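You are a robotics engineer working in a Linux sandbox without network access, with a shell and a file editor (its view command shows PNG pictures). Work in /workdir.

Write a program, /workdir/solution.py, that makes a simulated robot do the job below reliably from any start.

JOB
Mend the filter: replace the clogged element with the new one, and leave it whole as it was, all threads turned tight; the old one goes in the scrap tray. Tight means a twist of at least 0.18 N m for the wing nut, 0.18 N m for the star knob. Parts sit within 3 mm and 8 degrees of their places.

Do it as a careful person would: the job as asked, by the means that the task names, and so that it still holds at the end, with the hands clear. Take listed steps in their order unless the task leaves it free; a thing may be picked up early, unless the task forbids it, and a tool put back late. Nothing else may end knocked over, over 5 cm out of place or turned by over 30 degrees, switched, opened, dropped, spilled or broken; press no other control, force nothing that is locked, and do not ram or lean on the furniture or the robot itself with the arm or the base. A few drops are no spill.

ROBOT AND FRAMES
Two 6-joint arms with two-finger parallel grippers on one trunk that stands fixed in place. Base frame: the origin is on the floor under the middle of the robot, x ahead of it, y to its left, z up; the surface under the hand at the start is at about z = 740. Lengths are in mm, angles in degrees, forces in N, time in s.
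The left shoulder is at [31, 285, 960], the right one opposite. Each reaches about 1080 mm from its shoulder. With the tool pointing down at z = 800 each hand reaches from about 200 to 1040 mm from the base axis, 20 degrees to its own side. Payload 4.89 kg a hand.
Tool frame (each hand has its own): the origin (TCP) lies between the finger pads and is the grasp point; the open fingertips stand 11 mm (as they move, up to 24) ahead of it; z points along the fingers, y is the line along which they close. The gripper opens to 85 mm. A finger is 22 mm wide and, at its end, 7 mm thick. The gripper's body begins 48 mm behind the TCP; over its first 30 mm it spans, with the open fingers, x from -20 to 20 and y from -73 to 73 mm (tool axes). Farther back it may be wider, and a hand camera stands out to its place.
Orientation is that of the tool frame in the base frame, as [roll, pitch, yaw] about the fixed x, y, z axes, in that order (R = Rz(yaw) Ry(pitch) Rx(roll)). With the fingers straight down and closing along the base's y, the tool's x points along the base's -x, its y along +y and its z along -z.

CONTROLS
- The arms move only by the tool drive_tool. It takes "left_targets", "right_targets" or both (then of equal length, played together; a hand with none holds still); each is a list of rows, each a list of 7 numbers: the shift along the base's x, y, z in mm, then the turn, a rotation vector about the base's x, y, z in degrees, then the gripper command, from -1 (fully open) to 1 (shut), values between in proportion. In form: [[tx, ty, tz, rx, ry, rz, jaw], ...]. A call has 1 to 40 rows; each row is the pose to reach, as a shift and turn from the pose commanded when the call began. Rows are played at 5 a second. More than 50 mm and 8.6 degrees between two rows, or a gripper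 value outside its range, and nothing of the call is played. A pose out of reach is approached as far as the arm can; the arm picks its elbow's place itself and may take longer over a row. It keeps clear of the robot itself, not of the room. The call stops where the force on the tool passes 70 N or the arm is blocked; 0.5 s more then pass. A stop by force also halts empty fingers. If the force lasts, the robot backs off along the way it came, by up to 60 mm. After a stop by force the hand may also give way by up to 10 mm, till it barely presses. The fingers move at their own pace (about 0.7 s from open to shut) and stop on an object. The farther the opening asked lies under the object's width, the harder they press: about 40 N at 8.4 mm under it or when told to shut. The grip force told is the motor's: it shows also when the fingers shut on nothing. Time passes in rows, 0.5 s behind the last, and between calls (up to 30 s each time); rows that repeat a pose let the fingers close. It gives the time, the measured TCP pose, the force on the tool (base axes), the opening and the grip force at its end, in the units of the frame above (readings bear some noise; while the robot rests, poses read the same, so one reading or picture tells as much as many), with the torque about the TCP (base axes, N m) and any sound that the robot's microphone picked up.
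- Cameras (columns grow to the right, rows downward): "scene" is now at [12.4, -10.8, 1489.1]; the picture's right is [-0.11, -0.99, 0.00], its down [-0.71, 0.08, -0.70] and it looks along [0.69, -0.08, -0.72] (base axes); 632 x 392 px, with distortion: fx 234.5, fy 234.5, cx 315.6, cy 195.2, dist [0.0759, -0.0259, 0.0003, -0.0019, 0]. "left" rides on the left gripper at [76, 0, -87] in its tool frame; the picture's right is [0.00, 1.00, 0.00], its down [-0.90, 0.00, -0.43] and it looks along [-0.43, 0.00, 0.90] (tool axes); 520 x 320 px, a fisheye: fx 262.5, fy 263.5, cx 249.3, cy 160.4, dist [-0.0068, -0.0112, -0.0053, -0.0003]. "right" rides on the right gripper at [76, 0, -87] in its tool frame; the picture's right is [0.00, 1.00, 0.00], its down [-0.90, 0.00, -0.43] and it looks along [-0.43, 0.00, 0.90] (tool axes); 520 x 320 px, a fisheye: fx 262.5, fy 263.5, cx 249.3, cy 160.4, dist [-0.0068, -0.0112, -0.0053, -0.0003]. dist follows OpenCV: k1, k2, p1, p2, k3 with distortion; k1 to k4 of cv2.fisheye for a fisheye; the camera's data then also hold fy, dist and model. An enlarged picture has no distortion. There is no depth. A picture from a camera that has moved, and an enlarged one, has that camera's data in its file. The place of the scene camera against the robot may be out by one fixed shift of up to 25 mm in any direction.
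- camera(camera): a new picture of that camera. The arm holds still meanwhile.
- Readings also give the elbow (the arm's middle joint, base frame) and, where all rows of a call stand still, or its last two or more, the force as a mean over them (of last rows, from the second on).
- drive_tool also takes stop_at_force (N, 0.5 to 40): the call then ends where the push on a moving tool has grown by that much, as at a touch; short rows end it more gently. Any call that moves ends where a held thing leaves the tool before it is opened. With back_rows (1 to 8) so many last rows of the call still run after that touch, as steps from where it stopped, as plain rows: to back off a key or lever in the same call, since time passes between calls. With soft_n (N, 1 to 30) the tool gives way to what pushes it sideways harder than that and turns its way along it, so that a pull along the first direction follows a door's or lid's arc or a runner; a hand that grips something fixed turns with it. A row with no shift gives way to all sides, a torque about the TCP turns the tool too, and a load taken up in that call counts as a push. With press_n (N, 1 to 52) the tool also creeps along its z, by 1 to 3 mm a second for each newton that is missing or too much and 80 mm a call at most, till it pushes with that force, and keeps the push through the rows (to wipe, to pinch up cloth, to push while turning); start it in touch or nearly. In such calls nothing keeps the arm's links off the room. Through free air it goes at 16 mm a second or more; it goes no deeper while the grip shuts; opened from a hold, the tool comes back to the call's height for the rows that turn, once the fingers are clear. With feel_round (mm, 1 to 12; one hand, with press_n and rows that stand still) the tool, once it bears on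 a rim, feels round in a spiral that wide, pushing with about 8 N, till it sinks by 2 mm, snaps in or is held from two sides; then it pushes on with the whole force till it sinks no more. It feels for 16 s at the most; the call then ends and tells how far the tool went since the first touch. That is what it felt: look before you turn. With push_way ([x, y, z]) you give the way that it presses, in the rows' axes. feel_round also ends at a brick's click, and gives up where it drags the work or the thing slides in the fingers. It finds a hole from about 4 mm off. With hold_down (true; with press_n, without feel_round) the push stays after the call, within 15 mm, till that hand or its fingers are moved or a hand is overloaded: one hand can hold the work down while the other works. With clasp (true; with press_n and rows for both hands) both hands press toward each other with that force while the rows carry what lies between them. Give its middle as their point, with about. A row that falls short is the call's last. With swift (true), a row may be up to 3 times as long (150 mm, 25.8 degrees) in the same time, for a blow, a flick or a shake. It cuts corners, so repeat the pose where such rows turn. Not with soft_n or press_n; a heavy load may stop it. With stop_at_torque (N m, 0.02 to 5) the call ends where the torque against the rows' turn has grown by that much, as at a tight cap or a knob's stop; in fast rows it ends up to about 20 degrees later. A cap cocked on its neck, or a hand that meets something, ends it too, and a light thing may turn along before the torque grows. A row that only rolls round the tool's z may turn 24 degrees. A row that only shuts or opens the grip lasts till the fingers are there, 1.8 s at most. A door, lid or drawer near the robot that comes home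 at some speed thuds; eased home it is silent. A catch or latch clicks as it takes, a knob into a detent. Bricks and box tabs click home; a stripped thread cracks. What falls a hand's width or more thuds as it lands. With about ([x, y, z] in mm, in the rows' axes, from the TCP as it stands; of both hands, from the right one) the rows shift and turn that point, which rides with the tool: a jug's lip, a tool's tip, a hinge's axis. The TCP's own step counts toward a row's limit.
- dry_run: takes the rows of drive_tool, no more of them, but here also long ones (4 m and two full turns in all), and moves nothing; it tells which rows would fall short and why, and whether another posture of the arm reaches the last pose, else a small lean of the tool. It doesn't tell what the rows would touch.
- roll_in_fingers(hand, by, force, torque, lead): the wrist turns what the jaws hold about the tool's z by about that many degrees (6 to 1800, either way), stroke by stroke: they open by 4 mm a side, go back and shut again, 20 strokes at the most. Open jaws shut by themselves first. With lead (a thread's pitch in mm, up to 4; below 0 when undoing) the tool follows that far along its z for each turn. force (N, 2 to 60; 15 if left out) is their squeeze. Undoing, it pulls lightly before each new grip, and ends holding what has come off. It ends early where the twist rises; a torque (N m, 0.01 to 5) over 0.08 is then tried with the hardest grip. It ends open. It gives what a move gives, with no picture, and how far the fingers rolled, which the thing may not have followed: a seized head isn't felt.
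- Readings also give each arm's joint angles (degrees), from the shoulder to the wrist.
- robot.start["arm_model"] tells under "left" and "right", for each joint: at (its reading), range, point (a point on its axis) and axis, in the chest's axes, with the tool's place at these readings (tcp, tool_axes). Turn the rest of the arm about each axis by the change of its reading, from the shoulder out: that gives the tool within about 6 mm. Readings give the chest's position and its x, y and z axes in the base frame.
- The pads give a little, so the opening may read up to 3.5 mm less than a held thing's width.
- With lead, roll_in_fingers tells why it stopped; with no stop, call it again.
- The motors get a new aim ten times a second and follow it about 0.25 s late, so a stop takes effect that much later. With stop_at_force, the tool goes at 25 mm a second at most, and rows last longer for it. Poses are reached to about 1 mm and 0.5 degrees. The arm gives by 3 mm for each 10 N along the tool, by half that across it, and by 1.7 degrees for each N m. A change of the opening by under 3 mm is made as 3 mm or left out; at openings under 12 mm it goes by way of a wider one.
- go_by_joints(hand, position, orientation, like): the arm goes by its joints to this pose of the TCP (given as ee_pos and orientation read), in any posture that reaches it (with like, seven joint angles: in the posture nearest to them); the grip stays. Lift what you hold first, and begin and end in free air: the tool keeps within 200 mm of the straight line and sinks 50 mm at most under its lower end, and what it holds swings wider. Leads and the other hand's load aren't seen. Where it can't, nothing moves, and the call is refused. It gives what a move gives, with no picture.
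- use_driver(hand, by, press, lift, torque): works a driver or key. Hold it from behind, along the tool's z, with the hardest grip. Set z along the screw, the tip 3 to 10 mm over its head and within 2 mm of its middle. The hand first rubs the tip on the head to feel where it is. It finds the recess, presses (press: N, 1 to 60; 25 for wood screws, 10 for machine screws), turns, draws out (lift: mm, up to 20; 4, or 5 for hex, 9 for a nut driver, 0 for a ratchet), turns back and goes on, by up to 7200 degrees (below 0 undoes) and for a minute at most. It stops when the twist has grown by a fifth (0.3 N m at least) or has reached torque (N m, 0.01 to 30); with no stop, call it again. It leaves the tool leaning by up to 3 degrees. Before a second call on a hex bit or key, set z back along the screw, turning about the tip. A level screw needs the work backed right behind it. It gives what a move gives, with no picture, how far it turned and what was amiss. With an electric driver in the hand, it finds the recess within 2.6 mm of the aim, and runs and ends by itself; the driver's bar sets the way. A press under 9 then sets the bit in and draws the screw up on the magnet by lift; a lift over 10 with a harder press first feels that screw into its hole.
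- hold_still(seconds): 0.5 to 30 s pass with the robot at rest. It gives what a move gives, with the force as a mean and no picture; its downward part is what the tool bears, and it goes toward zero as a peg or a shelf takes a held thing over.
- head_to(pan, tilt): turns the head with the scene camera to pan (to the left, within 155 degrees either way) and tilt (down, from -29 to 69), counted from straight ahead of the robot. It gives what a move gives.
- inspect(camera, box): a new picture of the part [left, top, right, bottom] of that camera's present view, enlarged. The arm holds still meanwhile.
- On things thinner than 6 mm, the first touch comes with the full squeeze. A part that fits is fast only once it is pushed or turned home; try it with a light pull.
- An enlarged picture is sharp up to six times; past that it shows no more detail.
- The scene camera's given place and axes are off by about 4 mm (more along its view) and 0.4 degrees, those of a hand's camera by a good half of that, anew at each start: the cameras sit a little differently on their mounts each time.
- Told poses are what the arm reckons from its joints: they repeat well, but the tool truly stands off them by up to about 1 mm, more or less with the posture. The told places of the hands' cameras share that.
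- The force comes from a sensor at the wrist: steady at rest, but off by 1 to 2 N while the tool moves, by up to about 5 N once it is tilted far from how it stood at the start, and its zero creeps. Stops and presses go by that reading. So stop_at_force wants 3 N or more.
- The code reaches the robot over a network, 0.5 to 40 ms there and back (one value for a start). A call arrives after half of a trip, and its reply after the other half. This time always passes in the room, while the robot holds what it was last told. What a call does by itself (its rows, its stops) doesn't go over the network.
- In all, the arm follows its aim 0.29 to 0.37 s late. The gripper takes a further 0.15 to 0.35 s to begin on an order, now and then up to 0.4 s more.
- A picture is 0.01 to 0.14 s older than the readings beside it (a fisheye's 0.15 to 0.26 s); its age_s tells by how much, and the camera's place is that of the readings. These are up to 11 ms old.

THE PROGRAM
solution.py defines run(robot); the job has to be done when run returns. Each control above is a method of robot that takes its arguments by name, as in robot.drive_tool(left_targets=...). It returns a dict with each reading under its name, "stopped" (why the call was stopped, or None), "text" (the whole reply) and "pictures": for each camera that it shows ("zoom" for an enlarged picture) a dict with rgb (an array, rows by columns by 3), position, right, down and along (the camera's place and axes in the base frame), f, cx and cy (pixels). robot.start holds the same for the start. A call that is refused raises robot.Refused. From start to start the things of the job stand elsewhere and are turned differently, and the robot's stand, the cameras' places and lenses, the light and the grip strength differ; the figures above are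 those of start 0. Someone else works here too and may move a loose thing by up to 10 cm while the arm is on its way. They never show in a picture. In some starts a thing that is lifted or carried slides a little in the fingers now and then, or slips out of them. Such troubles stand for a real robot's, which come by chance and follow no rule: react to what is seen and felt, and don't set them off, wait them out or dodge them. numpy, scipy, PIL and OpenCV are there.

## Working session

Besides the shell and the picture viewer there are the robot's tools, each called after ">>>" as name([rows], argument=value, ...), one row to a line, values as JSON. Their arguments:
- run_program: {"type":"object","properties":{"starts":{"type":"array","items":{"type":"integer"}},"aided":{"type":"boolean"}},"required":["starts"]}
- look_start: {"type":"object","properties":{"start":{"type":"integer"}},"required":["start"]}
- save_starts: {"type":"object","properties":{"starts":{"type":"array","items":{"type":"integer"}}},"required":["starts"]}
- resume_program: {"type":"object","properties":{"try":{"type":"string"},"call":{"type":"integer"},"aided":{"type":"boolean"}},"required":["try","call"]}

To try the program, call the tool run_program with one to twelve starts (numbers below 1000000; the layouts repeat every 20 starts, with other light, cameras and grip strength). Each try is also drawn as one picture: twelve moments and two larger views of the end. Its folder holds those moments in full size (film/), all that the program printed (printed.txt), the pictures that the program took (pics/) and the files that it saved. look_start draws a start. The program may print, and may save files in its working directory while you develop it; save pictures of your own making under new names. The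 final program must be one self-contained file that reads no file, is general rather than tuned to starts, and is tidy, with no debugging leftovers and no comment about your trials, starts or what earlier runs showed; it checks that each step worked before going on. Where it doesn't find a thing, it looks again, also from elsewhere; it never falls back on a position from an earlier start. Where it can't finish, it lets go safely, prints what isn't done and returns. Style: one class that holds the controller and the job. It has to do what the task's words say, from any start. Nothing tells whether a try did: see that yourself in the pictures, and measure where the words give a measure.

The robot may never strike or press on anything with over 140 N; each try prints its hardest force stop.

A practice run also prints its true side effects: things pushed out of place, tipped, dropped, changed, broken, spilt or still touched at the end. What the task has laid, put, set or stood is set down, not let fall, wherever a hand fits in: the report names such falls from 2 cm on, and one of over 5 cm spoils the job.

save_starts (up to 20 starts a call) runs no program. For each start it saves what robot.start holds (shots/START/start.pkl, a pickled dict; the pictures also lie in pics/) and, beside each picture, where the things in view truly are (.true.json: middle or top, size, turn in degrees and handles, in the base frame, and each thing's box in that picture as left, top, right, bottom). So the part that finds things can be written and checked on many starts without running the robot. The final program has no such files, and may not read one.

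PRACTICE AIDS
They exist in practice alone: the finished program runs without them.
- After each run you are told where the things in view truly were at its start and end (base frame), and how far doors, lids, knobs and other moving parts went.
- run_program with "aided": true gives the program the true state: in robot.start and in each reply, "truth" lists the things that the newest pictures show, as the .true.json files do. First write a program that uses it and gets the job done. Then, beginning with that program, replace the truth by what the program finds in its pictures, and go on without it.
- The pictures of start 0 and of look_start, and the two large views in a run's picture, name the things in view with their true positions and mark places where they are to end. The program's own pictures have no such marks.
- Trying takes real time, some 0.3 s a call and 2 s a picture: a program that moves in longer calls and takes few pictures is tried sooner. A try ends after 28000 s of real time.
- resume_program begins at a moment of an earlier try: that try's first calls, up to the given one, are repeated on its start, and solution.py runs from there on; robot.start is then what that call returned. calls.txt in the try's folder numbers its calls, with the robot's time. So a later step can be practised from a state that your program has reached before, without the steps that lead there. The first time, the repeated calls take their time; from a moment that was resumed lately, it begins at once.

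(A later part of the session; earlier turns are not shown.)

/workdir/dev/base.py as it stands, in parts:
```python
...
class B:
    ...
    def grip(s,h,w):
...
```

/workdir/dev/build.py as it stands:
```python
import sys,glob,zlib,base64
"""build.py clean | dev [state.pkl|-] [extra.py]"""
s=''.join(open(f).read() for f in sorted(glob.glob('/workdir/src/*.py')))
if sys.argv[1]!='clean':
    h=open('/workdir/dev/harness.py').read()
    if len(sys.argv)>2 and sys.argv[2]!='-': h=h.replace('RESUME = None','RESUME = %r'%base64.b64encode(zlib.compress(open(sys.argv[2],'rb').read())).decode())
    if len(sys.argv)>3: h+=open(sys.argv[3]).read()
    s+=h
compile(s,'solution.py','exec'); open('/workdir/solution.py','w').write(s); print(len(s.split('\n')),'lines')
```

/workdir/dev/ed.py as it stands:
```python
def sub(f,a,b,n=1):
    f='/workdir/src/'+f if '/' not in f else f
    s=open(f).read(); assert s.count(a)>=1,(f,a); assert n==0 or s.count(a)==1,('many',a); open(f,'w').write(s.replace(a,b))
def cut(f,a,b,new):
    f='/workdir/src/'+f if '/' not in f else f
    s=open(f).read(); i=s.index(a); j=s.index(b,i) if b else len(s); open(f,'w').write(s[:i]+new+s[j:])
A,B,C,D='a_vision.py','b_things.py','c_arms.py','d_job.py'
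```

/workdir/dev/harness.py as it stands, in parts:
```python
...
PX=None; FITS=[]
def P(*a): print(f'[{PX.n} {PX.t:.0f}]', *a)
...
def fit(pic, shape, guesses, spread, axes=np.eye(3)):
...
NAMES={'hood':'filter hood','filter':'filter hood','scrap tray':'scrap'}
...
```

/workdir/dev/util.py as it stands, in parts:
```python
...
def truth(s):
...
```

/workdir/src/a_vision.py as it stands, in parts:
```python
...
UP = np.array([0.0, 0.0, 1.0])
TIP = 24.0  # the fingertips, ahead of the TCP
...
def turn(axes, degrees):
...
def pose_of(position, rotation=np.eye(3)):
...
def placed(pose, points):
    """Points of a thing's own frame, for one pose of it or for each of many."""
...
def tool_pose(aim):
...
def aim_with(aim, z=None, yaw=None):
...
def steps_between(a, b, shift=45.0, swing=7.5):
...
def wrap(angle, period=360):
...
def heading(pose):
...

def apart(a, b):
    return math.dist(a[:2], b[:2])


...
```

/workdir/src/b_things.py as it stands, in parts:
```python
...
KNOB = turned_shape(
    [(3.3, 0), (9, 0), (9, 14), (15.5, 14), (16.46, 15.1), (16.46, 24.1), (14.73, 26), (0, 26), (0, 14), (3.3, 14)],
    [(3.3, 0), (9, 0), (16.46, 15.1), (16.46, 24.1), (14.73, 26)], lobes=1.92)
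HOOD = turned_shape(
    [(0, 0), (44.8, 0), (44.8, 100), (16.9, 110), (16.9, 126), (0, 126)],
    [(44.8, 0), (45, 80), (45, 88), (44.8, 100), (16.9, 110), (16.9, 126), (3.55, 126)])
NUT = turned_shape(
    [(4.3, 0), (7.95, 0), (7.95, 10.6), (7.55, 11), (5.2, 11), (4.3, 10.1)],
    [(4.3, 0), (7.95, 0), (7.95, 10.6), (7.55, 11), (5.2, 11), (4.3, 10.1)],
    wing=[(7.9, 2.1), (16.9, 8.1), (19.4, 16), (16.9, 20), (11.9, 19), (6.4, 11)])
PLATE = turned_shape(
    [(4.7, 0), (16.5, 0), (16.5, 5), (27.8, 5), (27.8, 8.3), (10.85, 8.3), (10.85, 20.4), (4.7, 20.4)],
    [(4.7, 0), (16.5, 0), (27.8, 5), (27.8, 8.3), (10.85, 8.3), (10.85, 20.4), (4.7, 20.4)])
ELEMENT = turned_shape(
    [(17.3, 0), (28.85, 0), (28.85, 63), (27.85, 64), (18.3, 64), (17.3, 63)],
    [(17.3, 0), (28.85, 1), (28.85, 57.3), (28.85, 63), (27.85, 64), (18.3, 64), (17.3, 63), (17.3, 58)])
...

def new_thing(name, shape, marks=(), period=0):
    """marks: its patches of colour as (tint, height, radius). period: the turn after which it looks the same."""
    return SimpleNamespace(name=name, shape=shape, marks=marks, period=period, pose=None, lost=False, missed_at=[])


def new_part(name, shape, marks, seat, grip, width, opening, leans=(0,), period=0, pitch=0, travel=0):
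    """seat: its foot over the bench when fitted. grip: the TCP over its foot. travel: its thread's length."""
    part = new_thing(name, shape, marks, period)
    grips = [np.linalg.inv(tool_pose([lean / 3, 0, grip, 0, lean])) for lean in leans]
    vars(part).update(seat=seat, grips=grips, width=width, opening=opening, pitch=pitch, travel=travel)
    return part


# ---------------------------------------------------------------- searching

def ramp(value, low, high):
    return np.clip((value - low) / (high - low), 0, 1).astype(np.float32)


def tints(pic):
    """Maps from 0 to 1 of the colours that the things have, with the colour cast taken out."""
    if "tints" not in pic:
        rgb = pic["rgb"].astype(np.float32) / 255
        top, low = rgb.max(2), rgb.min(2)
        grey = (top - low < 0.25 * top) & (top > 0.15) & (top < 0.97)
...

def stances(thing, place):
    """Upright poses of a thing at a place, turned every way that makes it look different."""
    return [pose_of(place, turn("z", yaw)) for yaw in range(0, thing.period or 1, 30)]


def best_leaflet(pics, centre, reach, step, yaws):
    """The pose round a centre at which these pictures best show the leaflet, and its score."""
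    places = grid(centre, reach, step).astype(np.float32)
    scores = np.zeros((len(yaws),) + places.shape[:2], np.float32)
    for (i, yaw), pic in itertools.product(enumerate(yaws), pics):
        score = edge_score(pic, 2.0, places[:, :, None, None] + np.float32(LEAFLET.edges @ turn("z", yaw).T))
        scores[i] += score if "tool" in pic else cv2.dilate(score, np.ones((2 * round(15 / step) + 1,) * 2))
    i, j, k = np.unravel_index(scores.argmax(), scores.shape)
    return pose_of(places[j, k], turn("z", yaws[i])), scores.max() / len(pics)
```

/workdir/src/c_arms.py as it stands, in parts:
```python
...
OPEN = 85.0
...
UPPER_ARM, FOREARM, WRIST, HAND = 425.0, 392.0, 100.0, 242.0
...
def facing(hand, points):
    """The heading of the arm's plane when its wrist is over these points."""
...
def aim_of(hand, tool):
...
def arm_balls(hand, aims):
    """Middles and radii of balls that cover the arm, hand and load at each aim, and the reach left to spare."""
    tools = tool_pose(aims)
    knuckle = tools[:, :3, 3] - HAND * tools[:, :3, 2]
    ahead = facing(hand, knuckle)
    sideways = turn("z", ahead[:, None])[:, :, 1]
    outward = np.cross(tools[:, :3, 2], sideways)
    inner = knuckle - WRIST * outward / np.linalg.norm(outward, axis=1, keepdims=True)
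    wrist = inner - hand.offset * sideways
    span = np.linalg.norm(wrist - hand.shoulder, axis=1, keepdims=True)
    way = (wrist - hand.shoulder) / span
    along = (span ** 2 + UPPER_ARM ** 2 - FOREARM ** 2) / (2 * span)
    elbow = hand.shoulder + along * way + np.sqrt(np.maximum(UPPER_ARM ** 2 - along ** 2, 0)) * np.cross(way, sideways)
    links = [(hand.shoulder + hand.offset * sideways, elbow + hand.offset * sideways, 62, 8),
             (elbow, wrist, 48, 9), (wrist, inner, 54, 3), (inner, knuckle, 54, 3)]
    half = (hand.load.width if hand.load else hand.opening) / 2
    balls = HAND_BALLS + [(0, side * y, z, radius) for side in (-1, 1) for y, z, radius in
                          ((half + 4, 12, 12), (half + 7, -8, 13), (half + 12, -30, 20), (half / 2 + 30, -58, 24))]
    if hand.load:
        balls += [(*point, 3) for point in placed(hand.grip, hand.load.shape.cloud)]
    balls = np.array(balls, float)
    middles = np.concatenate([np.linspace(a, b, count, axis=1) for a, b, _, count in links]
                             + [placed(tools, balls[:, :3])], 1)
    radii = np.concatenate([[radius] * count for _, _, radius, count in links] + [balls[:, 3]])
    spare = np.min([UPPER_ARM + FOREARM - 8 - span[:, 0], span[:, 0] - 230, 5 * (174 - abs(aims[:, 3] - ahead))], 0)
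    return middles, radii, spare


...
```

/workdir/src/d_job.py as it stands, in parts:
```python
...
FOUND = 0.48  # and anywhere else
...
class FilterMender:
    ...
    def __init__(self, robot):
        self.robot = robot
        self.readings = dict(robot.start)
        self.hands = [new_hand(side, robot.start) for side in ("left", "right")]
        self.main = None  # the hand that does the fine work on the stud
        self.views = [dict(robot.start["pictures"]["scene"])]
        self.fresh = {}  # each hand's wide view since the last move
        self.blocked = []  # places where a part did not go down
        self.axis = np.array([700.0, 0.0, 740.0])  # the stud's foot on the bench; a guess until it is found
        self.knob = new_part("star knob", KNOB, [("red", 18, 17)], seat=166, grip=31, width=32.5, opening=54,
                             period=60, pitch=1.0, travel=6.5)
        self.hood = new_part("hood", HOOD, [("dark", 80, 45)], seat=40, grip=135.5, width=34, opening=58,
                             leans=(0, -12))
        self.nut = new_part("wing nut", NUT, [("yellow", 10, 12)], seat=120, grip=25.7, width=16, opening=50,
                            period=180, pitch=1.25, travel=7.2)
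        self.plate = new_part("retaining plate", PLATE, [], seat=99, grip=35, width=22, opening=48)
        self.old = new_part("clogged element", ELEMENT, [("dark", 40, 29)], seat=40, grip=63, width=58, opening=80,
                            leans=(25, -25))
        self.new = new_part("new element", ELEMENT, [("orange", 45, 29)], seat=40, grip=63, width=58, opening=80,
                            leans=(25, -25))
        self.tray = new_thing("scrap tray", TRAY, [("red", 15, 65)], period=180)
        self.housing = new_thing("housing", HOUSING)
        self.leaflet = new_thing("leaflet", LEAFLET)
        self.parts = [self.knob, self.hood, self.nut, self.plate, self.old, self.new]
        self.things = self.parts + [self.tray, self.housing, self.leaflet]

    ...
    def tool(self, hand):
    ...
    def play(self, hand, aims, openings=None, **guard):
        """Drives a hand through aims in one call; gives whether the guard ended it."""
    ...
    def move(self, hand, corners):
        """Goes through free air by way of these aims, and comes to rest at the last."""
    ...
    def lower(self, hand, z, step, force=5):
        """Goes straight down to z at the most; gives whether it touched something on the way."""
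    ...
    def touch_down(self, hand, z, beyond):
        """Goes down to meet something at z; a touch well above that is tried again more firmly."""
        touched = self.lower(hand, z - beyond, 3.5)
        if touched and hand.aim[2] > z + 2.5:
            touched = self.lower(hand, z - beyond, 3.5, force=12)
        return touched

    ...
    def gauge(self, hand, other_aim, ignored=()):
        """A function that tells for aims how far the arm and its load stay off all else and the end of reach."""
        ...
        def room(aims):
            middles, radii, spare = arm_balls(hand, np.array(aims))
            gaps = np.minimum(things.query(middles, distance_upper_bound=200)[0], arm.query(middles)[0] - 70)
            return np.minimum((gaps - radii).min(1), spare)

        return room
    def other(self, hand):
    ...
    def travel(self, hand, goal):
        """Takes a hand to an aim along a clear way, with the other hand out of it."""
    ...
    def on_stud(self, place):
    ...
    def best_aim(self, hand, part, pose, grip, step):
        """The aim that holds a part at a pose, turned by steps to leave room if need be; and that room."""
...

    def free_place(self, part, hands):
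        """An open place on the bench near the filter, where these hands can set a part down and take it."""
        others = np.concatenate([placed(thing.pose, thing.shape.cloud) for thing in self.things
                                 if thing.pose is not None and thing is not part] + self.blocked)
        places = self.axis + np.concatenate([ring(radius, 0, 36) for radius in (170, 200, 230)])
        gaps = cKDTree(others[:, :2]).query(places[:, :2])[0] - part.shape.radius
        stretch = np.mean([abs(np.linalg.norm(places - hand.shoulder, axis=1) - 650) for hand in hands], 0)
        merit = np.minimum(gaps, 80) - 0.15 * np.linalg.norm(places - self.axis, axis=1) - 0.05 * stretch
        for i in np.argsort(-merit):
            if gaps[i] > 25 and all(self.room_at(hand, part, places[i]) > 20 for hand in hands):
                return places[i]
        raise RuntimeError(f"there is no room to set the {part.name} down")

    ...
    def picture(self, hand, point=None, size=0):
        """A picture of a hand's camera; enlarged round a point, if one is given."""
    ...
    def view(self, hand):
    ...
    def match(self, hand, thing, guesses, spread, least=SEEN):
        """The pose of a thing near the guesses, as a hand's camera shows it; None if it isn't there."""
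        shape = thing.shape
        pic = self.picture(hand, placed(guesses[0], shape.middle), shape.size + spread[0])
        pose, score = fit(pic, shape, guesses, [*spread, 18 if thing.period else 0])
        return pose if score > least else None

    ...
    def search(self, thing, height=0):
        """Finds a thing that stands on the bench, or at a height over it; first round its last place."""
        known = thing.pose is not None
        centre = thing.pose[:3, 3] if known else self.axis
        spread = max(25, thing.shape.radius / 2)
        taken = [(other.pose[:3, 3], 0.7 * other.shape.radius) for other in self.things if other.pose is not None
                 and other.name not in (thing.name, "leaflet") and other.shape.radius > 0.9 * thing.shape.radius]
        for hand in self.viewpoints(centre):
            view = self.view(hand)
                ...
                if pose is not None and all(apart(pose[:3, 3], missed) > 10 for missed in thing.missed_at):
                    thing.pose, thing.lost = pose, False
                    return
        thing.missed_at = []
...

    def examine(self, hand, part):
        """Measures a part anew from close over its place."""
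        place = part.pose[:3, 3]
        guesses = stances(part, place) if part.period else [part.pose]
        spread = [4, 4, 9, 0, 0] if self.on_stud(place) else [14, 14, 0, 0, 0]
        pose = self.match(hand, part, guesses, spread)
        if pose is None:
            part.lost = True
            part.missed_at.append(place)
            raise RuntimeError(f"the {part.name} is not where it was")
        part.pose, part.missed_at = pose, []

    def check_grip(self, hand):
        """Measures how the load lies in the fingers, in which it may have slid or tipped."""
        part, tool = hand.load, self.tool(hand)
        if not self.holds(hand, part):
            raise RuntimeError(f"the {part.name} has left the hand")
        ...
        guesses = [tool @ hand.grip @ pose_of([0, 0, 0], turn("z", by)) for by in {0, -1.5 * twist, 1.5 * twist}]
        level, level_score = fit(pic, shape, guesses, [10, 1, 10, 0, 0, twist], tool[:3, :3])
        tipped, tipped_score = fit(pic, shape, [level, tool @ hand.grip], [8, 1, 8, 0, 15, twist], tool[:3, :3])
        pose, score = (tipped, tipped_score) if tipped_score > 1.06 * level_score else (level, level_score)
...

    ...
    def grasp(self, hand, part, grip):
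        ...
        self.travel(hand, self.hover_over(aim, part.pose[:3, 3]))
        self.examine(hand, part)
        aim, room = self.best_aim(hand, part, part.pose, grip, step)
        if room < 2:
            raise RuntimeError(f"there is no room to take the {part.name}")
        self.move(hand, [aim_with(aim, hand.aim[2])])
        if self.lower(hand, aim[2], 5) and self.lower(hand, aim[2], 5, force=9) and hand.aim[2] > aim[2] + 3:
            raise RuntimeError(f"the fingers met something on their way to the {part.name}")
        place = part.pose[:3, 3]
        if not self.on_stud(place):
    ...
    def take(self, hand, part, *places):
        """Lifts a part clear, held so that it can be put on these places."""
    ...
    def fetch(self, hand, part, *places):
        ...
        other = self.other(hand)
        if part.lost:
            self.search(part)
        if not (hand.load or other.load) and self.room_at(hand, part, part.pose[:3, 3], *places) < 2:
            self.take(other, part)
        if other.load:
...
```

View /tmp/m.png

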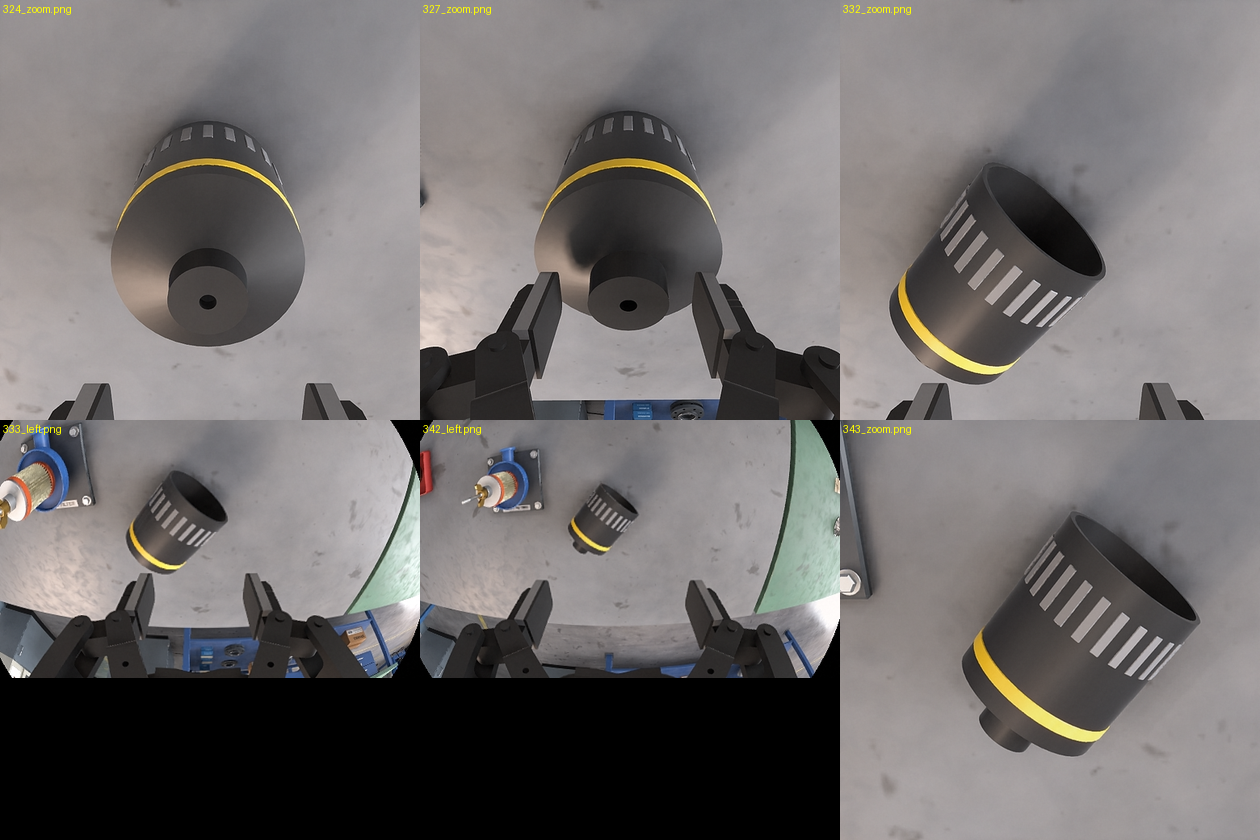

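```bash
cd /workdir && grep STEP runs/019_start1/printed.txt; cat > /tmp/x.py <<'EOF'
def drop(m, part, rng, height=0):
    h=m.main; m.take(h, part)
    if height: m.move(h,[aim_with(h.aim,h.aim[2]+height)])
    a=h.aim.copy(); a[4]+=rng.uniform(-14,14); m.move(h,[a])
    v=np.r_[rng.normal(size=2)*5,0,0,0]
    h.load=None
    try: m.play(h,[a+v*i for i in range(1,6)],OPEN)
    except RuntimeError as e: P('stop',e)
    m.play(h,[h.aim]*8)
    part.pose=pose_of([*placed(m.tool(h),h.grip[:3,3])[:2],m.axis[2]]); 
    m.travel(h,np.array([*part.pose[:2,3]+[20,0],m.axis[2]+230,0,0])); m.view(h)
    t=PX.truth[NAMES.get(part.name,part.name)]; P('DROP',part.name,t,part.pose[:2,3])
    part.pose=pose_of([*t['centre'][:2],m.axis[2]])
    m.picture(h,np.array(t['centre']),part.shape.size+20)
    return t['tilt']
def EXTRA(m):
    rng=np.random.default_rng(1)
    for part in (m.nut,m.knob,m.plate,m.new):
        for k in range(5):
            try:
                if drop(m,part,rng,30*k)>10: break
            except RuntimeError as e: P('trouble',e); break
EOF
N=$(grep "STEP install new" runs/019_start1/printed.txt | sed 's/\[\([0-9]*\).*/\1/'); echo $N; python3 dev/build.py dev runs/019_start1/state_$N.pkl /tmp/x.py
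```

```text
[0 0] STEP survey
[5 0] STEP calibrate
[23 49] STEP remove star knob
[63 164] STEP remove hood
[77 198] STEP remove wing nut
[128 331] STEP remove retaining plate
[142 362] STEP scrap clogged element
[160 398] STEP install new element
[176 436] STEP install retaining plate
[191 467] STEP install wing nut
[246 654] STEP install hood
[262 688] STEP install star knob
[306 843] STEP withdraw
160
1163 lines
```

>>> resume_program(try="019_start1", call=160, aided=true)

```text
start 1: the program ran to its end; ended at 644 s after 146 calls; force stops 0; side effects: none; picture: runs/020_start1/film.png
truly, at the start (base frame, mm): new element middle [634.0, -236.0, 772.0], turned -144.0 degrees; filter hood middle [620.0, -80.0, 843.0], turned -90.0 degrees; star knob middle [620.0, -80.0, 919.0], turned -90.0 degrees; scrap top [700.0, 280.0, 744.0], turned -90.0 degrees
truly, at the end (base frame, mm): 
 match r retaining plate [0.72] [725.8   74.44 740.  ] -0 err [  5.8  -18.56   0.5 ] tilt 0 (old)
[252 549]   match r retaining plate [0.76] [725.49  74.65 740.  ] -0 err [  5.49 -18.35   0.5 ] tilt 0 (old)
[253 552]   grasp r retaining plate [725.8   74.44 775.     0.     0.  ] z 774.2 yaw 0 F [0.  0.5 0.5] Tz 0.03 w 22.1 g 35.3
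[257 559]    NOTE ['heard: thud']
[260 563] DROP retaining plate {'name': 'retaining plate', 'centre': [720.0, 93.0, 750.0], 'size': [56.0, 56.0, 21.0], 'yaw': -90.0, 'tilt': 0, 'foot_top_z': [740.0, 761.0], 'at': 197} [724.05  74.34]
[263 565]   match r retaining plate [0.07] NONE [720.  93. 740.] 
[263 565] trouble the retaining plate is not where it was
[265 570]   match r new element [0.69] [ 635.52 -234.53  740.  ] -0 err [1.52 1.47 0.  ] tilt 0 (old)
[268 576]   match r new element [0.67] [ 635.13 -234.68  740.  ] -0 err [1.13 1.32 0.  ] tilt 0 (old)
[269 578]   grasp r new element [ 637.68 -242.58  803.    -75.     25.  ] z 803.0 yaw -75 F [0.1 0.1 0.8] Tz 0.05 w 58.0 g 35.9
[275 590] DROP new element {'name': 'new element', 'centre': [634.0, -236.0, 772.0], 'size': [58.0, 58.0, 64.0], 'yaw': -144.0, 'tilt': 0, 'foot_top_z': [740.0, 804.0], 'at': 197} [ 669.2  -216.82]
[278 594]   match r new element [0.67] [ 651.08 -239.64  740.  ] -0 err [17.08 -3.64  0.  ] tilt 0 (old)
[281 599]   match r new element [0.66] [ 650.73 -239.52  740.  ] -0 err [16.73 -3.52  0.  ] tilt 0 (old)
[282 602]   grasp r new element [ 655.25 -246.86  803.    -60.     25.  ] z 802.9 yaw -60 F [-0.5 -0.1  0.1] Tz 0.03 w 57.1 g 35.5
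[286 608]    NOTE ['heard: thud']
[289 614] DROP new element {'name': 'new element', 'centre': [634.0, -236.0, 772.0], 'size': [58.0, 58.0, 64.0], 'yaw': -144.0, 'tilt': 0, 'foot_top_z': [740.0, 804.0], 'at': 197} [ 595.14 -231.56]
[292 619]   match r new element [0.68] [ 634.31 -220.59  740.  ] -0 err [ 0.31 15.41  0.  ] tilt 0 (old)
[295 624]   match r new element [0.68] [ 633.98 -220.52  740.  ] -0 err [-0.02 15.48  0.  ] tilt 0 (old)
[296 627]   grasp r new element [ 634.31 -228.92  803.    -90.     25.  ] z 803.4 yaw -90 F [ 0.7 -0.2  0.6] Tz 0.07 w 57.5 g 35.2
[300 633]    NOTE ['heard: thud']
[303 640] DROP new element {'name': 'new element', 'centre': [634.0, -236.0, 772.0], 'size': [58.0, 58.0, 64.0], 'yaw': -144.0, 'tilt': 0, 'foot_top_z': [740.0, 804.0], 'at': 197} [ 638.49 -222.  ]
[306 644]   match r new element [0.17] NONE [ 634. -236.  740.] 
[306 644] trouble the new element is not where it was
[306 644] END
```

```bash
cd /workdir && cut -c1-260 runs/020_start1/printed.txt | head -48; P=runs/020_start1/pics; ls $P | grep png | tr '\n' ' '
```

```text
[163 404]   match r wing nut [0.68] [ 492.19 -231.34  740.  ] 159 err [1.19 0.66 0.  ] tilt 0 dyaw -0
[166 410]   match r wing nut [0.66] [ 491.85 -231.22  740.  ] 159 err [0.85 0.78 0.  ] tilt 0 dyaw -0
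[167 413]   grasp r wing nut [ 492.19 -231.34  765.7   -21.33    0.  ] z 766.2 yaw -21 F [0.1 0.3 0.8] Tz 0.03 w 16.0 g 36.1
[173 423] DROP wing nut {'name': 'wing nut', 'centre': [492.0, -231.0, 750.0], 'size': [39.0, 16.0, 20.0], 'yaw': 158.0, 'tilt': 0, 'foot_top_z': [740.0, 760.0], 'at': 173} [ 512.43 -224.13]
[176 425]   match r wing nut [0.7] [ 493.98 -230.43  740.  ] -22 err [1.98 0.57 0.  ] tilt 0 dyaw 0
[179 432]   match r wing nut [0.65] [ 493.74 -230.31  740.  ] 158 err [1.74 0.69 0.  ] tilt 0 dyaw 0
[180 434]   grasp r wing nut [ 493.98 -230.43  765.7   -21.53    0.  ] z 765.7 yaw -22 F [0.  0.3 0.5] Tz 0.0 w 16.0 g 35.9
[184 441]    NOTE ['heard: thud']
[187 446] DROP wing nut {'name': 'wing nut', 'centre': [467.0, -216.0, 750.0], 'size': [39.0, 16.0, 20.0], 'yaw': 142.0, 'tilt': 0, 'foot_top_z': [740.0, 760.0], 'at': 187} [ 511.54 -216.87]
[190 448]   match r wing nut [0.73] [ 469.08 -215.2   740.  ] 142 err [2.08 0.8  0.  ] tilt 0 dyaw -0
[193 457]   match r wing nut [0.67] [ 469.5  -215.41  740.  ] 142 err [2.5  0.59 0.  ] tilt 0 dyaw -0
[194 461]   grasp r wing nut [ 469.08 -215.2   765.7   141.87    0.  ] z 765.2 yaw 142 F [0.1 0.1 0.4] Tz 0.0 w 16.0 g 35.2
[198 467]    NOTE ['heard: thud']
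[202 476] DROP wing nut {'name': 'wing nut', 'centre': [470.0, -216.0, 880.0], 'size': [39.0, 16.0, 20.0], 'yaw': 142.0, 'tilt': 9, 'foot_top_z': [867.0, 893.0], 'at': 197} [ 486.69 -208.73]
[205 478]   match r wing nut [0.03] NONE [ 470. -216.  740.] 
[205 478] trouble the wing nut is not where it was
[207 482]   match r star knob [0.66] [467.5   49.41 740.  ] -0 err [1.5  1.41 0.  ] tilt 0 dyaw -0 (old)
[210 488]   match r star knob [0.72] [467.26  48.99 740.  ] -0 err [1.26 0.99 0.  ] tilt 0 dyaw -0 (old)
[211 490]   grasp r star knob [467.5   49.41 771.    -0.37   0.  ] z 771.6 yaw -0 F [0.  0.2 1. ] Tz 0.02 w 33.2 g 35.8
[217 500] DROP star knob {'name': 'star knob', 'centre': [466.0, 48.0, 753.0], 'size': [36.0, 33.0, 26.0], 'yaw': -120.0, 'tilt': 0, 'foot_top_z': [740.0, 766.0], 'at': 197} [475.32  61.71]
[220 502]   match r star knob [0.22] NONE [466.  48. 740.] 
[220 502] trouble the star knob is not where it was
[222 505]   match r retaining plate [0.72] [721.14  93.72 740.  ] -0 err [1.14 0.72 0.5 ] tilt 0 (old)
[225 510]   match r retaining plate [0.76] [721.12  93.82 740.  ] -0 err [1.12 0.82 0.5 ] tilt 0 (old)
[226 512]   grasp r retaining plate [721.14  93.72 775.     0.     0.  ] z 774.8 yaw 0 F [0.2 0.1 0.6] Tz 0.02 w 22.1 g 35.7
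[232 522] DROP retaining plate {'name': 'retaining plate', 'centre': [720.0, 93.0, 750.0], 'size': [56.0, 56.0, 21.0], 'yaw': -90.0, 'tilt': 0, 'foot_top_z': [740.0, 761.0], 'at': 197} [721.43  81.94]
[235 524]   match r retaining plate [0.72] [711.49  88.12 740.  ] -0 err [-8.51 -4.88  0.5 ] tilt 0 (old)
[238 529]   match r retaining plate [0.76] [711.14  88.17 740.  ] -0 err [-8.86 -4.83  0.5 ] tilt 0 (old)
[239 531]   grasp r retaining plate [711.49  88.12 775.     0.     0.  ] z 775.5 yaw 0 F [-0.3  0.   0.7] Tz 0.0 w 22.1 g 35.4
[243 538]    NOTE ['heard: thud']
[246 542] DROP retaining plate {'name': 'retaining plate', 'centre': [720.0, 93.0, 750.0], 'size': [56.0, 56.0, 21.0], 'yaw': -90.0, 'tilt': 0, 'foot_top_z': [740.0, 761.0], 'at': 197} [712.89  80.9 ]
[249 544]   match r retaining plate [0.72] [725.8   74.44 740.  ] -0 err [  5.8  -18.56   0.5 ] tilt 0 (old)
[252 549]   match r retaining plate [0.76] [725.49  74.65 740.  ] -0 err [  5.49 -18.35   0.5 ] tilt 0 (old)
[253 552]   grasp r retaining plate [725.8   74.44 775.     0.     0.  ] z 774.2 yaw 0 F [0.  0.5 0.5] Tz 0.03 w 22.1 g 35.3
[257 559]    NOTE ['heard: thud']
[260 563] DROP retaining plate {'name': 'retaining plate', 'centre': [720.0, 93.0, 750.0], 'size': [56.0, 56.0, 21.0], 'yaw': -90.0, 'tilt': 0, 'foot_top_z': [740.0, 761.0], 'at': 197} [724.05  74.34]
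[263 565]   match r retaining plate [0.07] NONE [720.  93. 740.] 
[263 565] trouble the retaining plate is not where it was
[265 570]   match r new element [0.69] [ 635.52 -234.53  740.  ] -0 err [1.52 1.47 0.  ] tilt 0 (old)
[268 576]   match r new element [0.67] [ 635.13 -234.68  740.  ] -0 err [1.13 1.32 0.  ] tilt 0 (old)
[269 578]   grasp r new element [ 637.68 -242.58  803.    -75.     25.  ] z 803.0 yaw -75 F [0.1 0.1 0.8] Tz 0.05 w 58.0 g 35.9
[275 590] DROP new element {'name': 'new element', 'centre': [634.0, -236.0, 772.0], 'size': [58.0, 58.0, 64.0], 'yaw': -144.0, 'tilt': 0, 'foot_top_z': [740.0, 804.0], 'at': 197} [ 669.2  -216.82]
[278 594]   match r new element [0.67] [ 651.08 -239.64  740.  ] -0 err [17.08 -3.64  0.  ] tilt 0 (old)
[281 599]   match r new element [0.66] [ 650.73 -239.52  740.  ] -0 err [16.73 -3.52  0.  ] tilt 0 (old)
[282 602]   grasp r new element [ 655.25 -246.86  803.    -60.     25.  ] z 802.9 yaw -60 F [-0.5 -0.1  0.1] Tz 0.03 w 57.1 g 35.5
[286 608]    NOTE ['heard: thud']
[289 614] DROP new element {'name': 'new element', 'centre': [634.0, -236.0, 772.0], 'size': [58.0, 58.0, 64.0], 'yaw': -144.0, 'tilt': 0, 'foot_top_z': [740.0, 804.0], 'at': 197} [ 595.14 -231.56]
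[292 619]   match r new element [0.68] [ 634.31 -220.59  740.  ] -0 err [ 0.31 15.41  0.  ] tilt 0 (old)
195_zoom.png 198_zoom.png 201_zoom.png 209_right.png 210_zoom.png 212_zoom.png 215_zoom.png 224_right.png 225_zoom.png 227_zoom.png 230_zoom.png 240_right.png 241_zoom.png 243_zoom.png 245_zoom.png 248_zoom.png 256_right.png 257_zoom.png 259_zoom.png 261_zoom.png 264_zoom.png 272_right.png 273_zoom.png 275_zoom.png 278_zoom.png 286_right.png 287_zoom.png 289_zoom.png 293_zoom.png 301_right.png 302_zoom.png 304_zoom.png 306_zoom.png 309_zoom.png 317_right.png 318_zoom.png 320_zoom.png 323_zoom.png 332_right.png 333_zoom.png 335_zoom.png 338_zoom.png 346_right.png 347_zoom.png 350_zoom.png 
```

View /workdir/runs/020_start1/film.png

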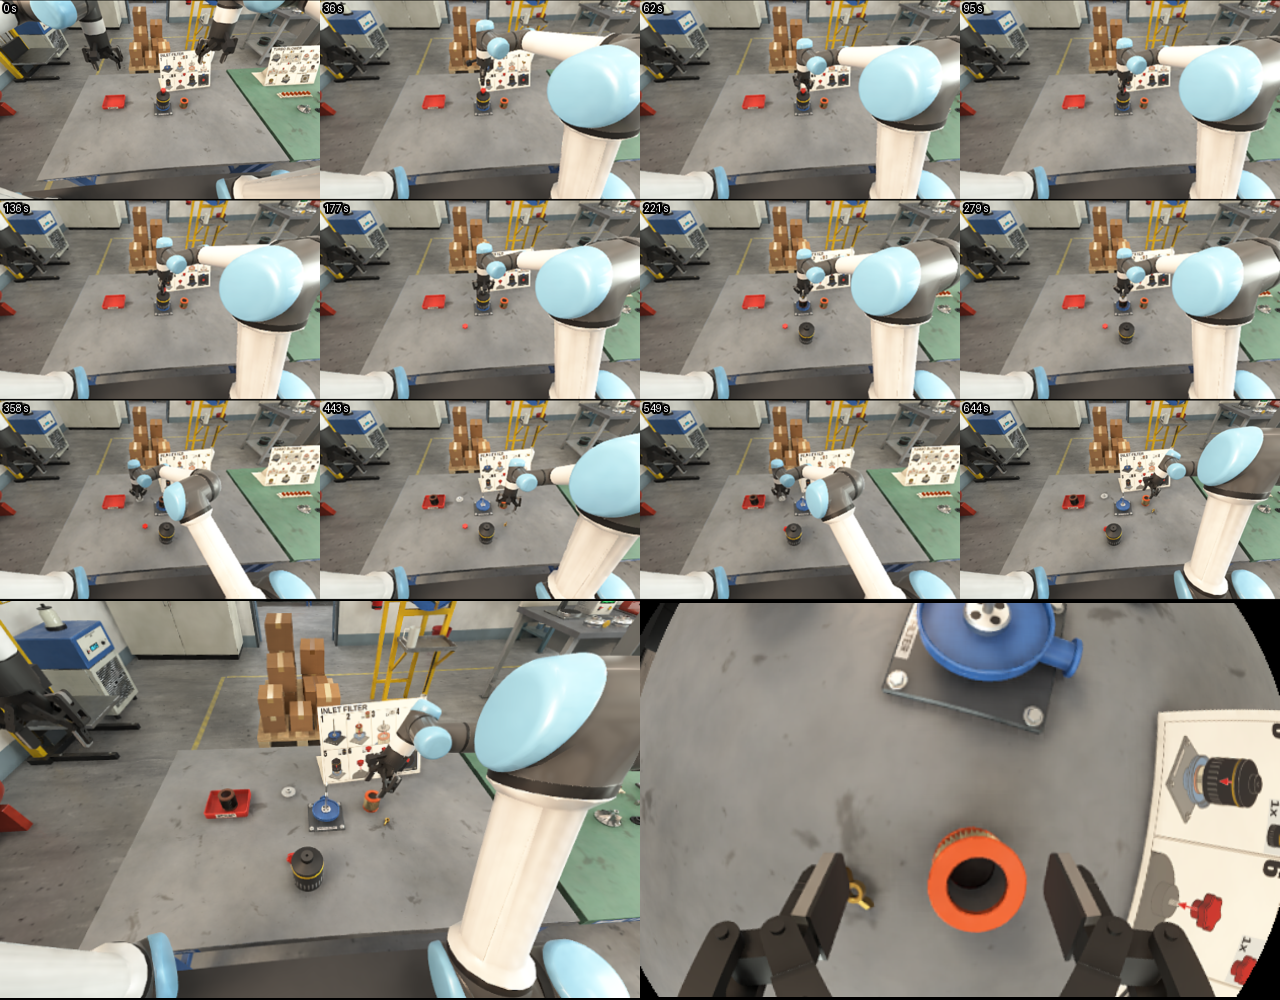

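```bash
cd /workdir && P=runs/020_start1/pics; python3 dev/mont.py /tmp/m.png 3 420 $P/240_right.png $P/256_right.png $P/257_zoom.png $P/259_zoom.png $P/346_right.png $P/350_zoom.png
```

```text
(no output)
```

View /tmp/m.png

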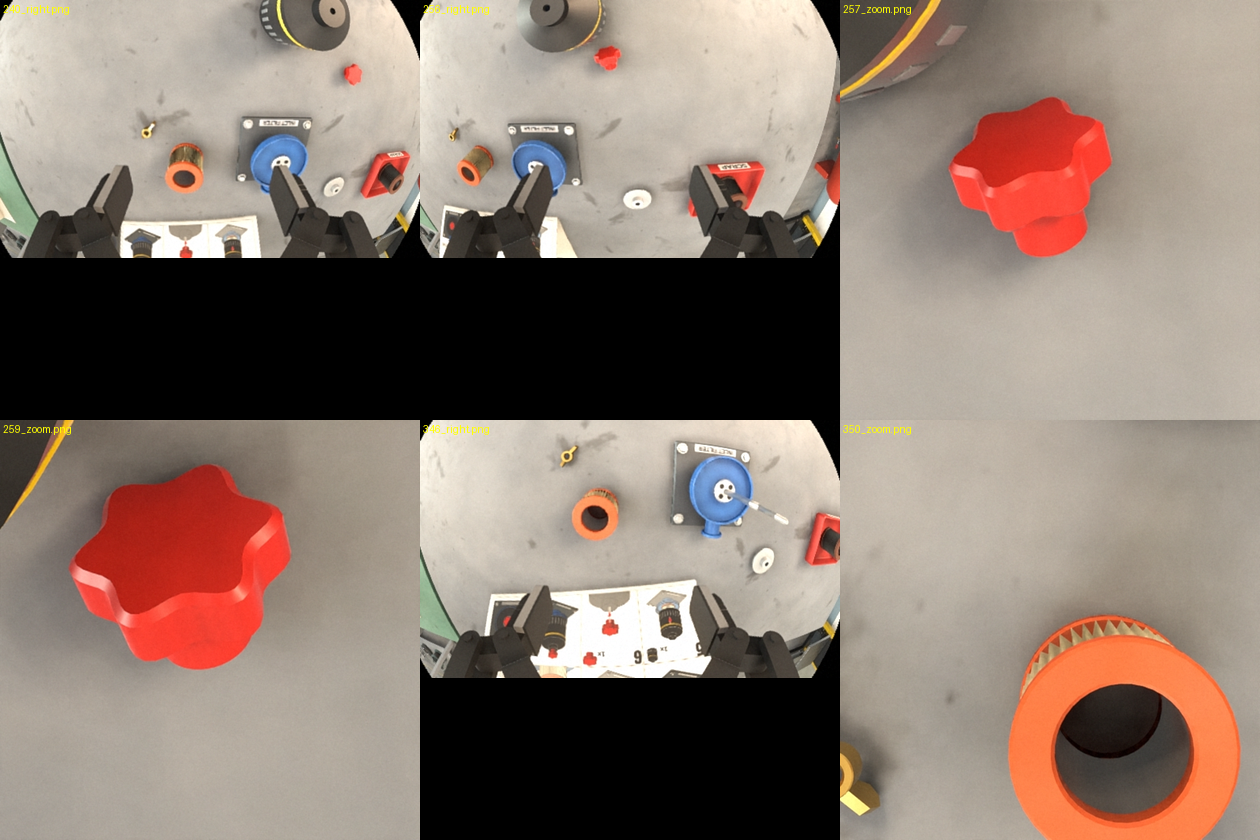

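```bash
cd /workdir && cp -r src src_v1 && cat > /tmp/e.py <<'EOF'
import sys; sys.path.insert(0,'/workdir/dev')
from ed import *
sub(A,'''def apart(a, b):''','''def tilt_of(pose):
    return math.degrees(math.acos(np.clip(pose[2, 2], -1, 1)))


def apart(a, b):''')
cut(B,'def new_thing(','# ---------------------------------------------------------------- searching','''def new_thing(name, shape, marks=(), period=0):
    """marks: its patches of colour as (tint, height, radius). period: the turn after which it looks the same."""
    return SimpleNamespace(name=name, shape=shape, marks=marks, period=period, falls=(),
                           pose=None, lost=False, missed_at=[])


def new_part(name, shape, marks, seat, grip, width, opening, pinch, falls, leans=(0,), period=0, pitch=0, travel=0):
    """A thing that is handled.

    seat: its foot over the bench when fitted. grip: the TCP over its foot. travel: its thread's length.
    falls: the ways it may lie, as (spin, tilt). pinch: where it is held then, as (height, width).
    """
    part = new_thing(name, shape, marks, period)
    grips = [np.linalg.inv(tool_pose([lean / 3, 0, grip, 0, lean])) for lean in leans]
    vars(part).update(seat=seat, grips=grips, width=width, opening=opening, pinch=pinch, falls=falls,
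                      pitch=pitch, travel=travel)
    return part


def lowest(shape, poses):
    return placed(poses, shape.edges[:, 0])[..., 2].min(-1)


''')
cut(B,'def stances(','def best_leaflet','''def stances(thing, place):
    """Poses of a thing at a place, turned every way that makes it look different; if it is lost, also lying."""
    poses = [pose_of(place, turn("z", yaw)) for yaw in range(0, thing.period or 1, 30)]
    for (spin, tilt), yaw in itertools.product(thing.falls if thing.lost else (), range(0, 360, 30)):
        rotation = turn("zyz", [spin, tilt, yaw])
        height = lowest(thing.shape, pose_of(0 * UP, rotation))
        poses.append(pose_of(place - rotation @ thing.shape.middle * [1, 1, 0] - UP * height, rotation))
    return poses


''')
sub(C,'''    spare = np.min([UPPER_ARM + FOREARM - 8 - span[:, 0], span[:, 0] - 230, 5 * (174 - abs(aims[:, 3] - ahead))], 0)
''','''    roll = np.degrees(np.arctan2((outward * tools[:, :3, 1]).sum(1), -(outward * tools[:, :3, 0]).sum(1)))
    roll = aims[:, 3] - ahead + wrap(-roll - aims[:, 3] + ahead)
    spare = np.min([UPPER_ARM + FOREARM - 8 - span[:, 0], span[:, 0] - 230, 5 * (174 - abs(roll))], 0)
''')
s=open('/workdir/src/'+C).read()+'''

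def tipping(hand, part, side, lean, end_lean, swing):
    """Aims that pinch a fallen part from one side or the other, and lean and swing it over the bench where it lies."""
    top = part.pose[:3, 2]
    bench = lowest(part.shape, part.pose)
    aim = np.array([0, 0, 0, math.degrees(math.atan2(-side * top[1], -side * top[0])), lean])
    fingers = tool_pose(aim)
    point = placed(part.pose, UP * part.pinch[0])
    corner = placed(fingers, np.array([(x, 0, TIP) for x in (-11, 11)]))[:, 2].min()
    aim[:3] = point - fingers[:3, 2] * max(12, (point[2] + corner - bench - 1) / fingers[2, 2])
    aim = aim_of(hand, tool_pose(aim))
    aims = steps_between(aim, aim + [0, 0, 0, swing, end_lean - lean], swing=5)
    poses = tool_pose(aims) @ np.linalg.inv(tool_pose(aim)) @ part.pose
    aims[:, :2] += (placed(part.pose, part.shape.middle) - placed(poses, part.shape.middle[None])[:, 0])[:, :2]
    aims[:, 2] += bench + 3 - lowest(part.shape, poses)
    return np.vstack([aim, aims])
'''
open('/workdir/src/'+C,'w').write(s)
cut(D,'        self.knob = new_part(','        self.tray = ','''        self.knob = new_part("star knob", KNOB, [("red", 18, 17)], seat=166, grip=31, width=32.5, opening=54,
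                             pinch=(20, 33), falls=[(30, 61), (30, 179)], period=60, pitch=1.0, travel=6.5)
        self.hood = new_part("hood", HOOD, [("dark", 80, 45)], seat=40, grip=135.5, width=34, opening=58,
                             pinch=(127, 34), falls=[(0, 90)], leans=(0, -12))
        self.nut = new_part("wing nut", NUT, [("yellow", 10, 12)], seat=120, grip=25.7, width=16, opening=50,
                            pinch=(14, 38), falls=[(72, 90), (108, 90)], period=180, pitch=1.25, travel=7.2)
        self.plate = new_part("retaining plate", PLATE, [], seat=99, grip=35, width=22, opening=48,
                              pinch=(6.5, 56), falls=[(0, 145), (0, 179)])
        self.old, self.new = (
            new_part(name, ELEMENT, [(tint, 42, 29)], seat=40, grip=63, width=58, opening=80,
                     pinch=(48, 58), falls=[(0, 90)], leans=(25, -25))
            for name, tint in (("clogged element", "dark"), ("new element", "orange")))
''')
sub(D,'''            touched = self.lower(hand, z - beyond, 3.5, force=12)''','''            touched = self.lower(hand, z - beyond - 10, 3.5, force=12)''')
sub(D,'''            return np.minimum((gaps - radii).min(1), spare)
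''','''            over_bench = (middles[..., 2] - radii)[:, radii > 25] - self.axis[2]
            return np.min([(gaps - radii).min(1), over_bench.min(1), spare], 0)
''')
sub(D,'''    def free_place(self''','''    def best_tipping(self, part):
        """The hand and the aims that best bring a fallen part upright, or else swing its top toward the arm."""
        tilt, options = tilt_of(part.pose), []
        moves = [(1, lean, min(lean + tilt, 65)) for lean in (-30, -20, -10)] + [(1, 0, 0), (-1, 0, 0)]
        for hand in self.hands:
            room = self.gauge(hand, self.other(hand).rest, [part])
            for (side, lean, end_lean), swing in itertools.product(moves, range(-180, 181, 30)):
                aims = tipping(hand, part, side, lean, end_lean, swing)
                gap = room([*aims, aims[0] + [0, 0, 70, 0, 0], aims[-1] + [0, 0, 70, 0, 0]]).min()
                gain = end_lean - lean or -abs(wrap(aims[-1, 3] + 90 * (1 - side) - facing(hand, aims[-1])))
                merit = gain + 0.5 * min(gap, 30) - 0.02 * abs(swing) + 12 * (hand is self.main)
                options.append((gap > 4, merit, hand, aims))
        clear, _, hand, aims = max(options, key=lambda option: option[:2])
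        if not clear:
            raise RuntimeError(f"there is no room to stand the {part.name} up")
        return hand, aims

    def free_place(self''')
sub(D,'''[*spread, 18 if thing.period else 0])''','''[*spread, 18 if len(guesses) > 1 else 0])''')
sub(D,'''        spread = max(25, thing.shape.radius / 2)
''','''        spread = max(25, 0.55 * thing.shape.size)
''')
sub(D,'''        taken = [(other.pose[:3, 3], 0.7 * other.shape.radius) for other in self.things if other.pose is not None
                 and other.name not in (thing.name, "leaflet") and other.shape.radius > 0.9 * thing.shape.radius]
''','''        apart_from = (thing.name, self.leaflet.name, self.tray.name if thing is self.old else None)
        taken = [(other.pose[:3, 3], 0.7 * other.shape.radius) for other in self.things if other.pose is not None
                 and other.name not in apart_from and other.shape.radius > 0.9 * thing.shape.radius]
''')
sub(D,'''                    thing.pose, thing.lost = pose, False
''','''                    thing.pose = pose
''')
cut(D,'    def examine(','    def check_grip(','''    def examine(self, hand, part):
        """Measures a part anew from close over its place."""
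        place = self.place_of(part)
        if self.on_stud(place):
            pose = self.match(hand, part, stances(part, place), [4, 4, 9, 0, 0])
            if pose is None:
                pose = self.match(hand, part, stances(part, place), [14, 14, 14, 8, 8], FOUND)
        else:
            pose = self.match(hand, part, stances(part, place), [14, 14, 0, 0, 0])
        if pose is None:
            part.lost = True
            part.missed_at.append(part.pose[:3, 3])
            raise RuntimeError(f"the {part.name} is not where it was")
        part.pose, part.missed_at = pose, []

''')
sub(D,'self.place_of(part)','place_under(part)')
sub(B,'''def lowest(shape, poses):
    return placed(poses, shape.edges[:, 0])[..., 2].min(-1)
''','''def lowest(shape, poses):
    return placed(poses, shape.edges[:, 0])[..., 2].min(-1)


def place_under(part):
    """The point under a part's middle on what it stands or lies on."""
    return np.array([*placed(part.pose, part.shape.middle)[:2], lowest(part.shape, part.pose)])


def is_fallen(part):
    return tilt_of(part.pose) > 30
''')
sub(D,'''        level, level_score = fit(pic, shape, guesses, [10, 1, 10, 0, 0, twist], tool[:3, :3])
''','''        level, level_score = fit(pic, shape, guesses, [0, 1.5, 14, 0, 0, twist], turn("z", heading(tool)))
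''')
sub(D,'''        self.examine(hand, part)
        aim, room = self.best_aim(hand, part, part.pose, grip, step)
        if room < 2:
''','''        self.examine(hand, part)
        aim, room = self.best_aim(hand, part, part.pose, grip, step)
        place = part.pose[:3, 3]
        part.lost = not self.on_stud(place)
        if is_fallen(part):
            raise RuntimeError(f"the {part.name} has fallen over")
        if room < 2:
''')
sub(D,'''        place = part.pose[:3, 3]
        if not self.on_stud(place):
            self.examine(hand, part)
''','''        if part.lost:
            part.lost = False
            self.examine(hand, part)
''')
EOF
python3 /tmp/e.py; sed -n '/def grasp/,/def take/p' src/d_job.py
```

```text
    def grasp(self, hand, part, grip):
        """Shuts the fingers on a part where it is seen to be; gives the force and twist read just before."""
        step = part.period or 15
        hand.opening = part.opening
        aim, _ = self.best_aim(hand, part, part.pose, grip, step)
        self.travel(hand, self.hover_over(aim, part.pose[:3, 3]))
        self.examine(hand, part)
        aim, room = self.best_aim(hand, part, part.pose, grip, step)
        place = part.pose[:3, 3]
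        part.lost = not self.on_stud(place)
        if is_fallen(part):
            raise RuntimeError(f"the {part.name} has fallen over")
        if room < 2:
            raise RuntimeError(f"there is no room to take the {part.name}")
        self.move(hand, [aim_with(aim, hand.aim[2])])
        if self.lower(hand, aim[2], 5) and self.lower(hand, aim[2], 5, force=9) and hand.aim[2] > aim[2] + 3:
            raise RuntimeError(f"the fingers met something on their way to the {part.name}")
        if part.lost:
            part.lost = False
            self.examine(hand, part)
            if apart(part.pose[:3, 3], place) > 4:
                raise RuntimeError(f"the {part.name} has moved")
        zero, slack = self.reading(hand, "force")[2], self.reading(hand, "wrist_torque")[2]
        self.set_fingers(hand, 0)
        if not self.holds(hand, part):
            self.set_fingers(hand, part.opening)
            raise RuntimeError(f"the fingers missed the {part.name}")
        return zero, slack

    def take(self, hand, part, *places):
```

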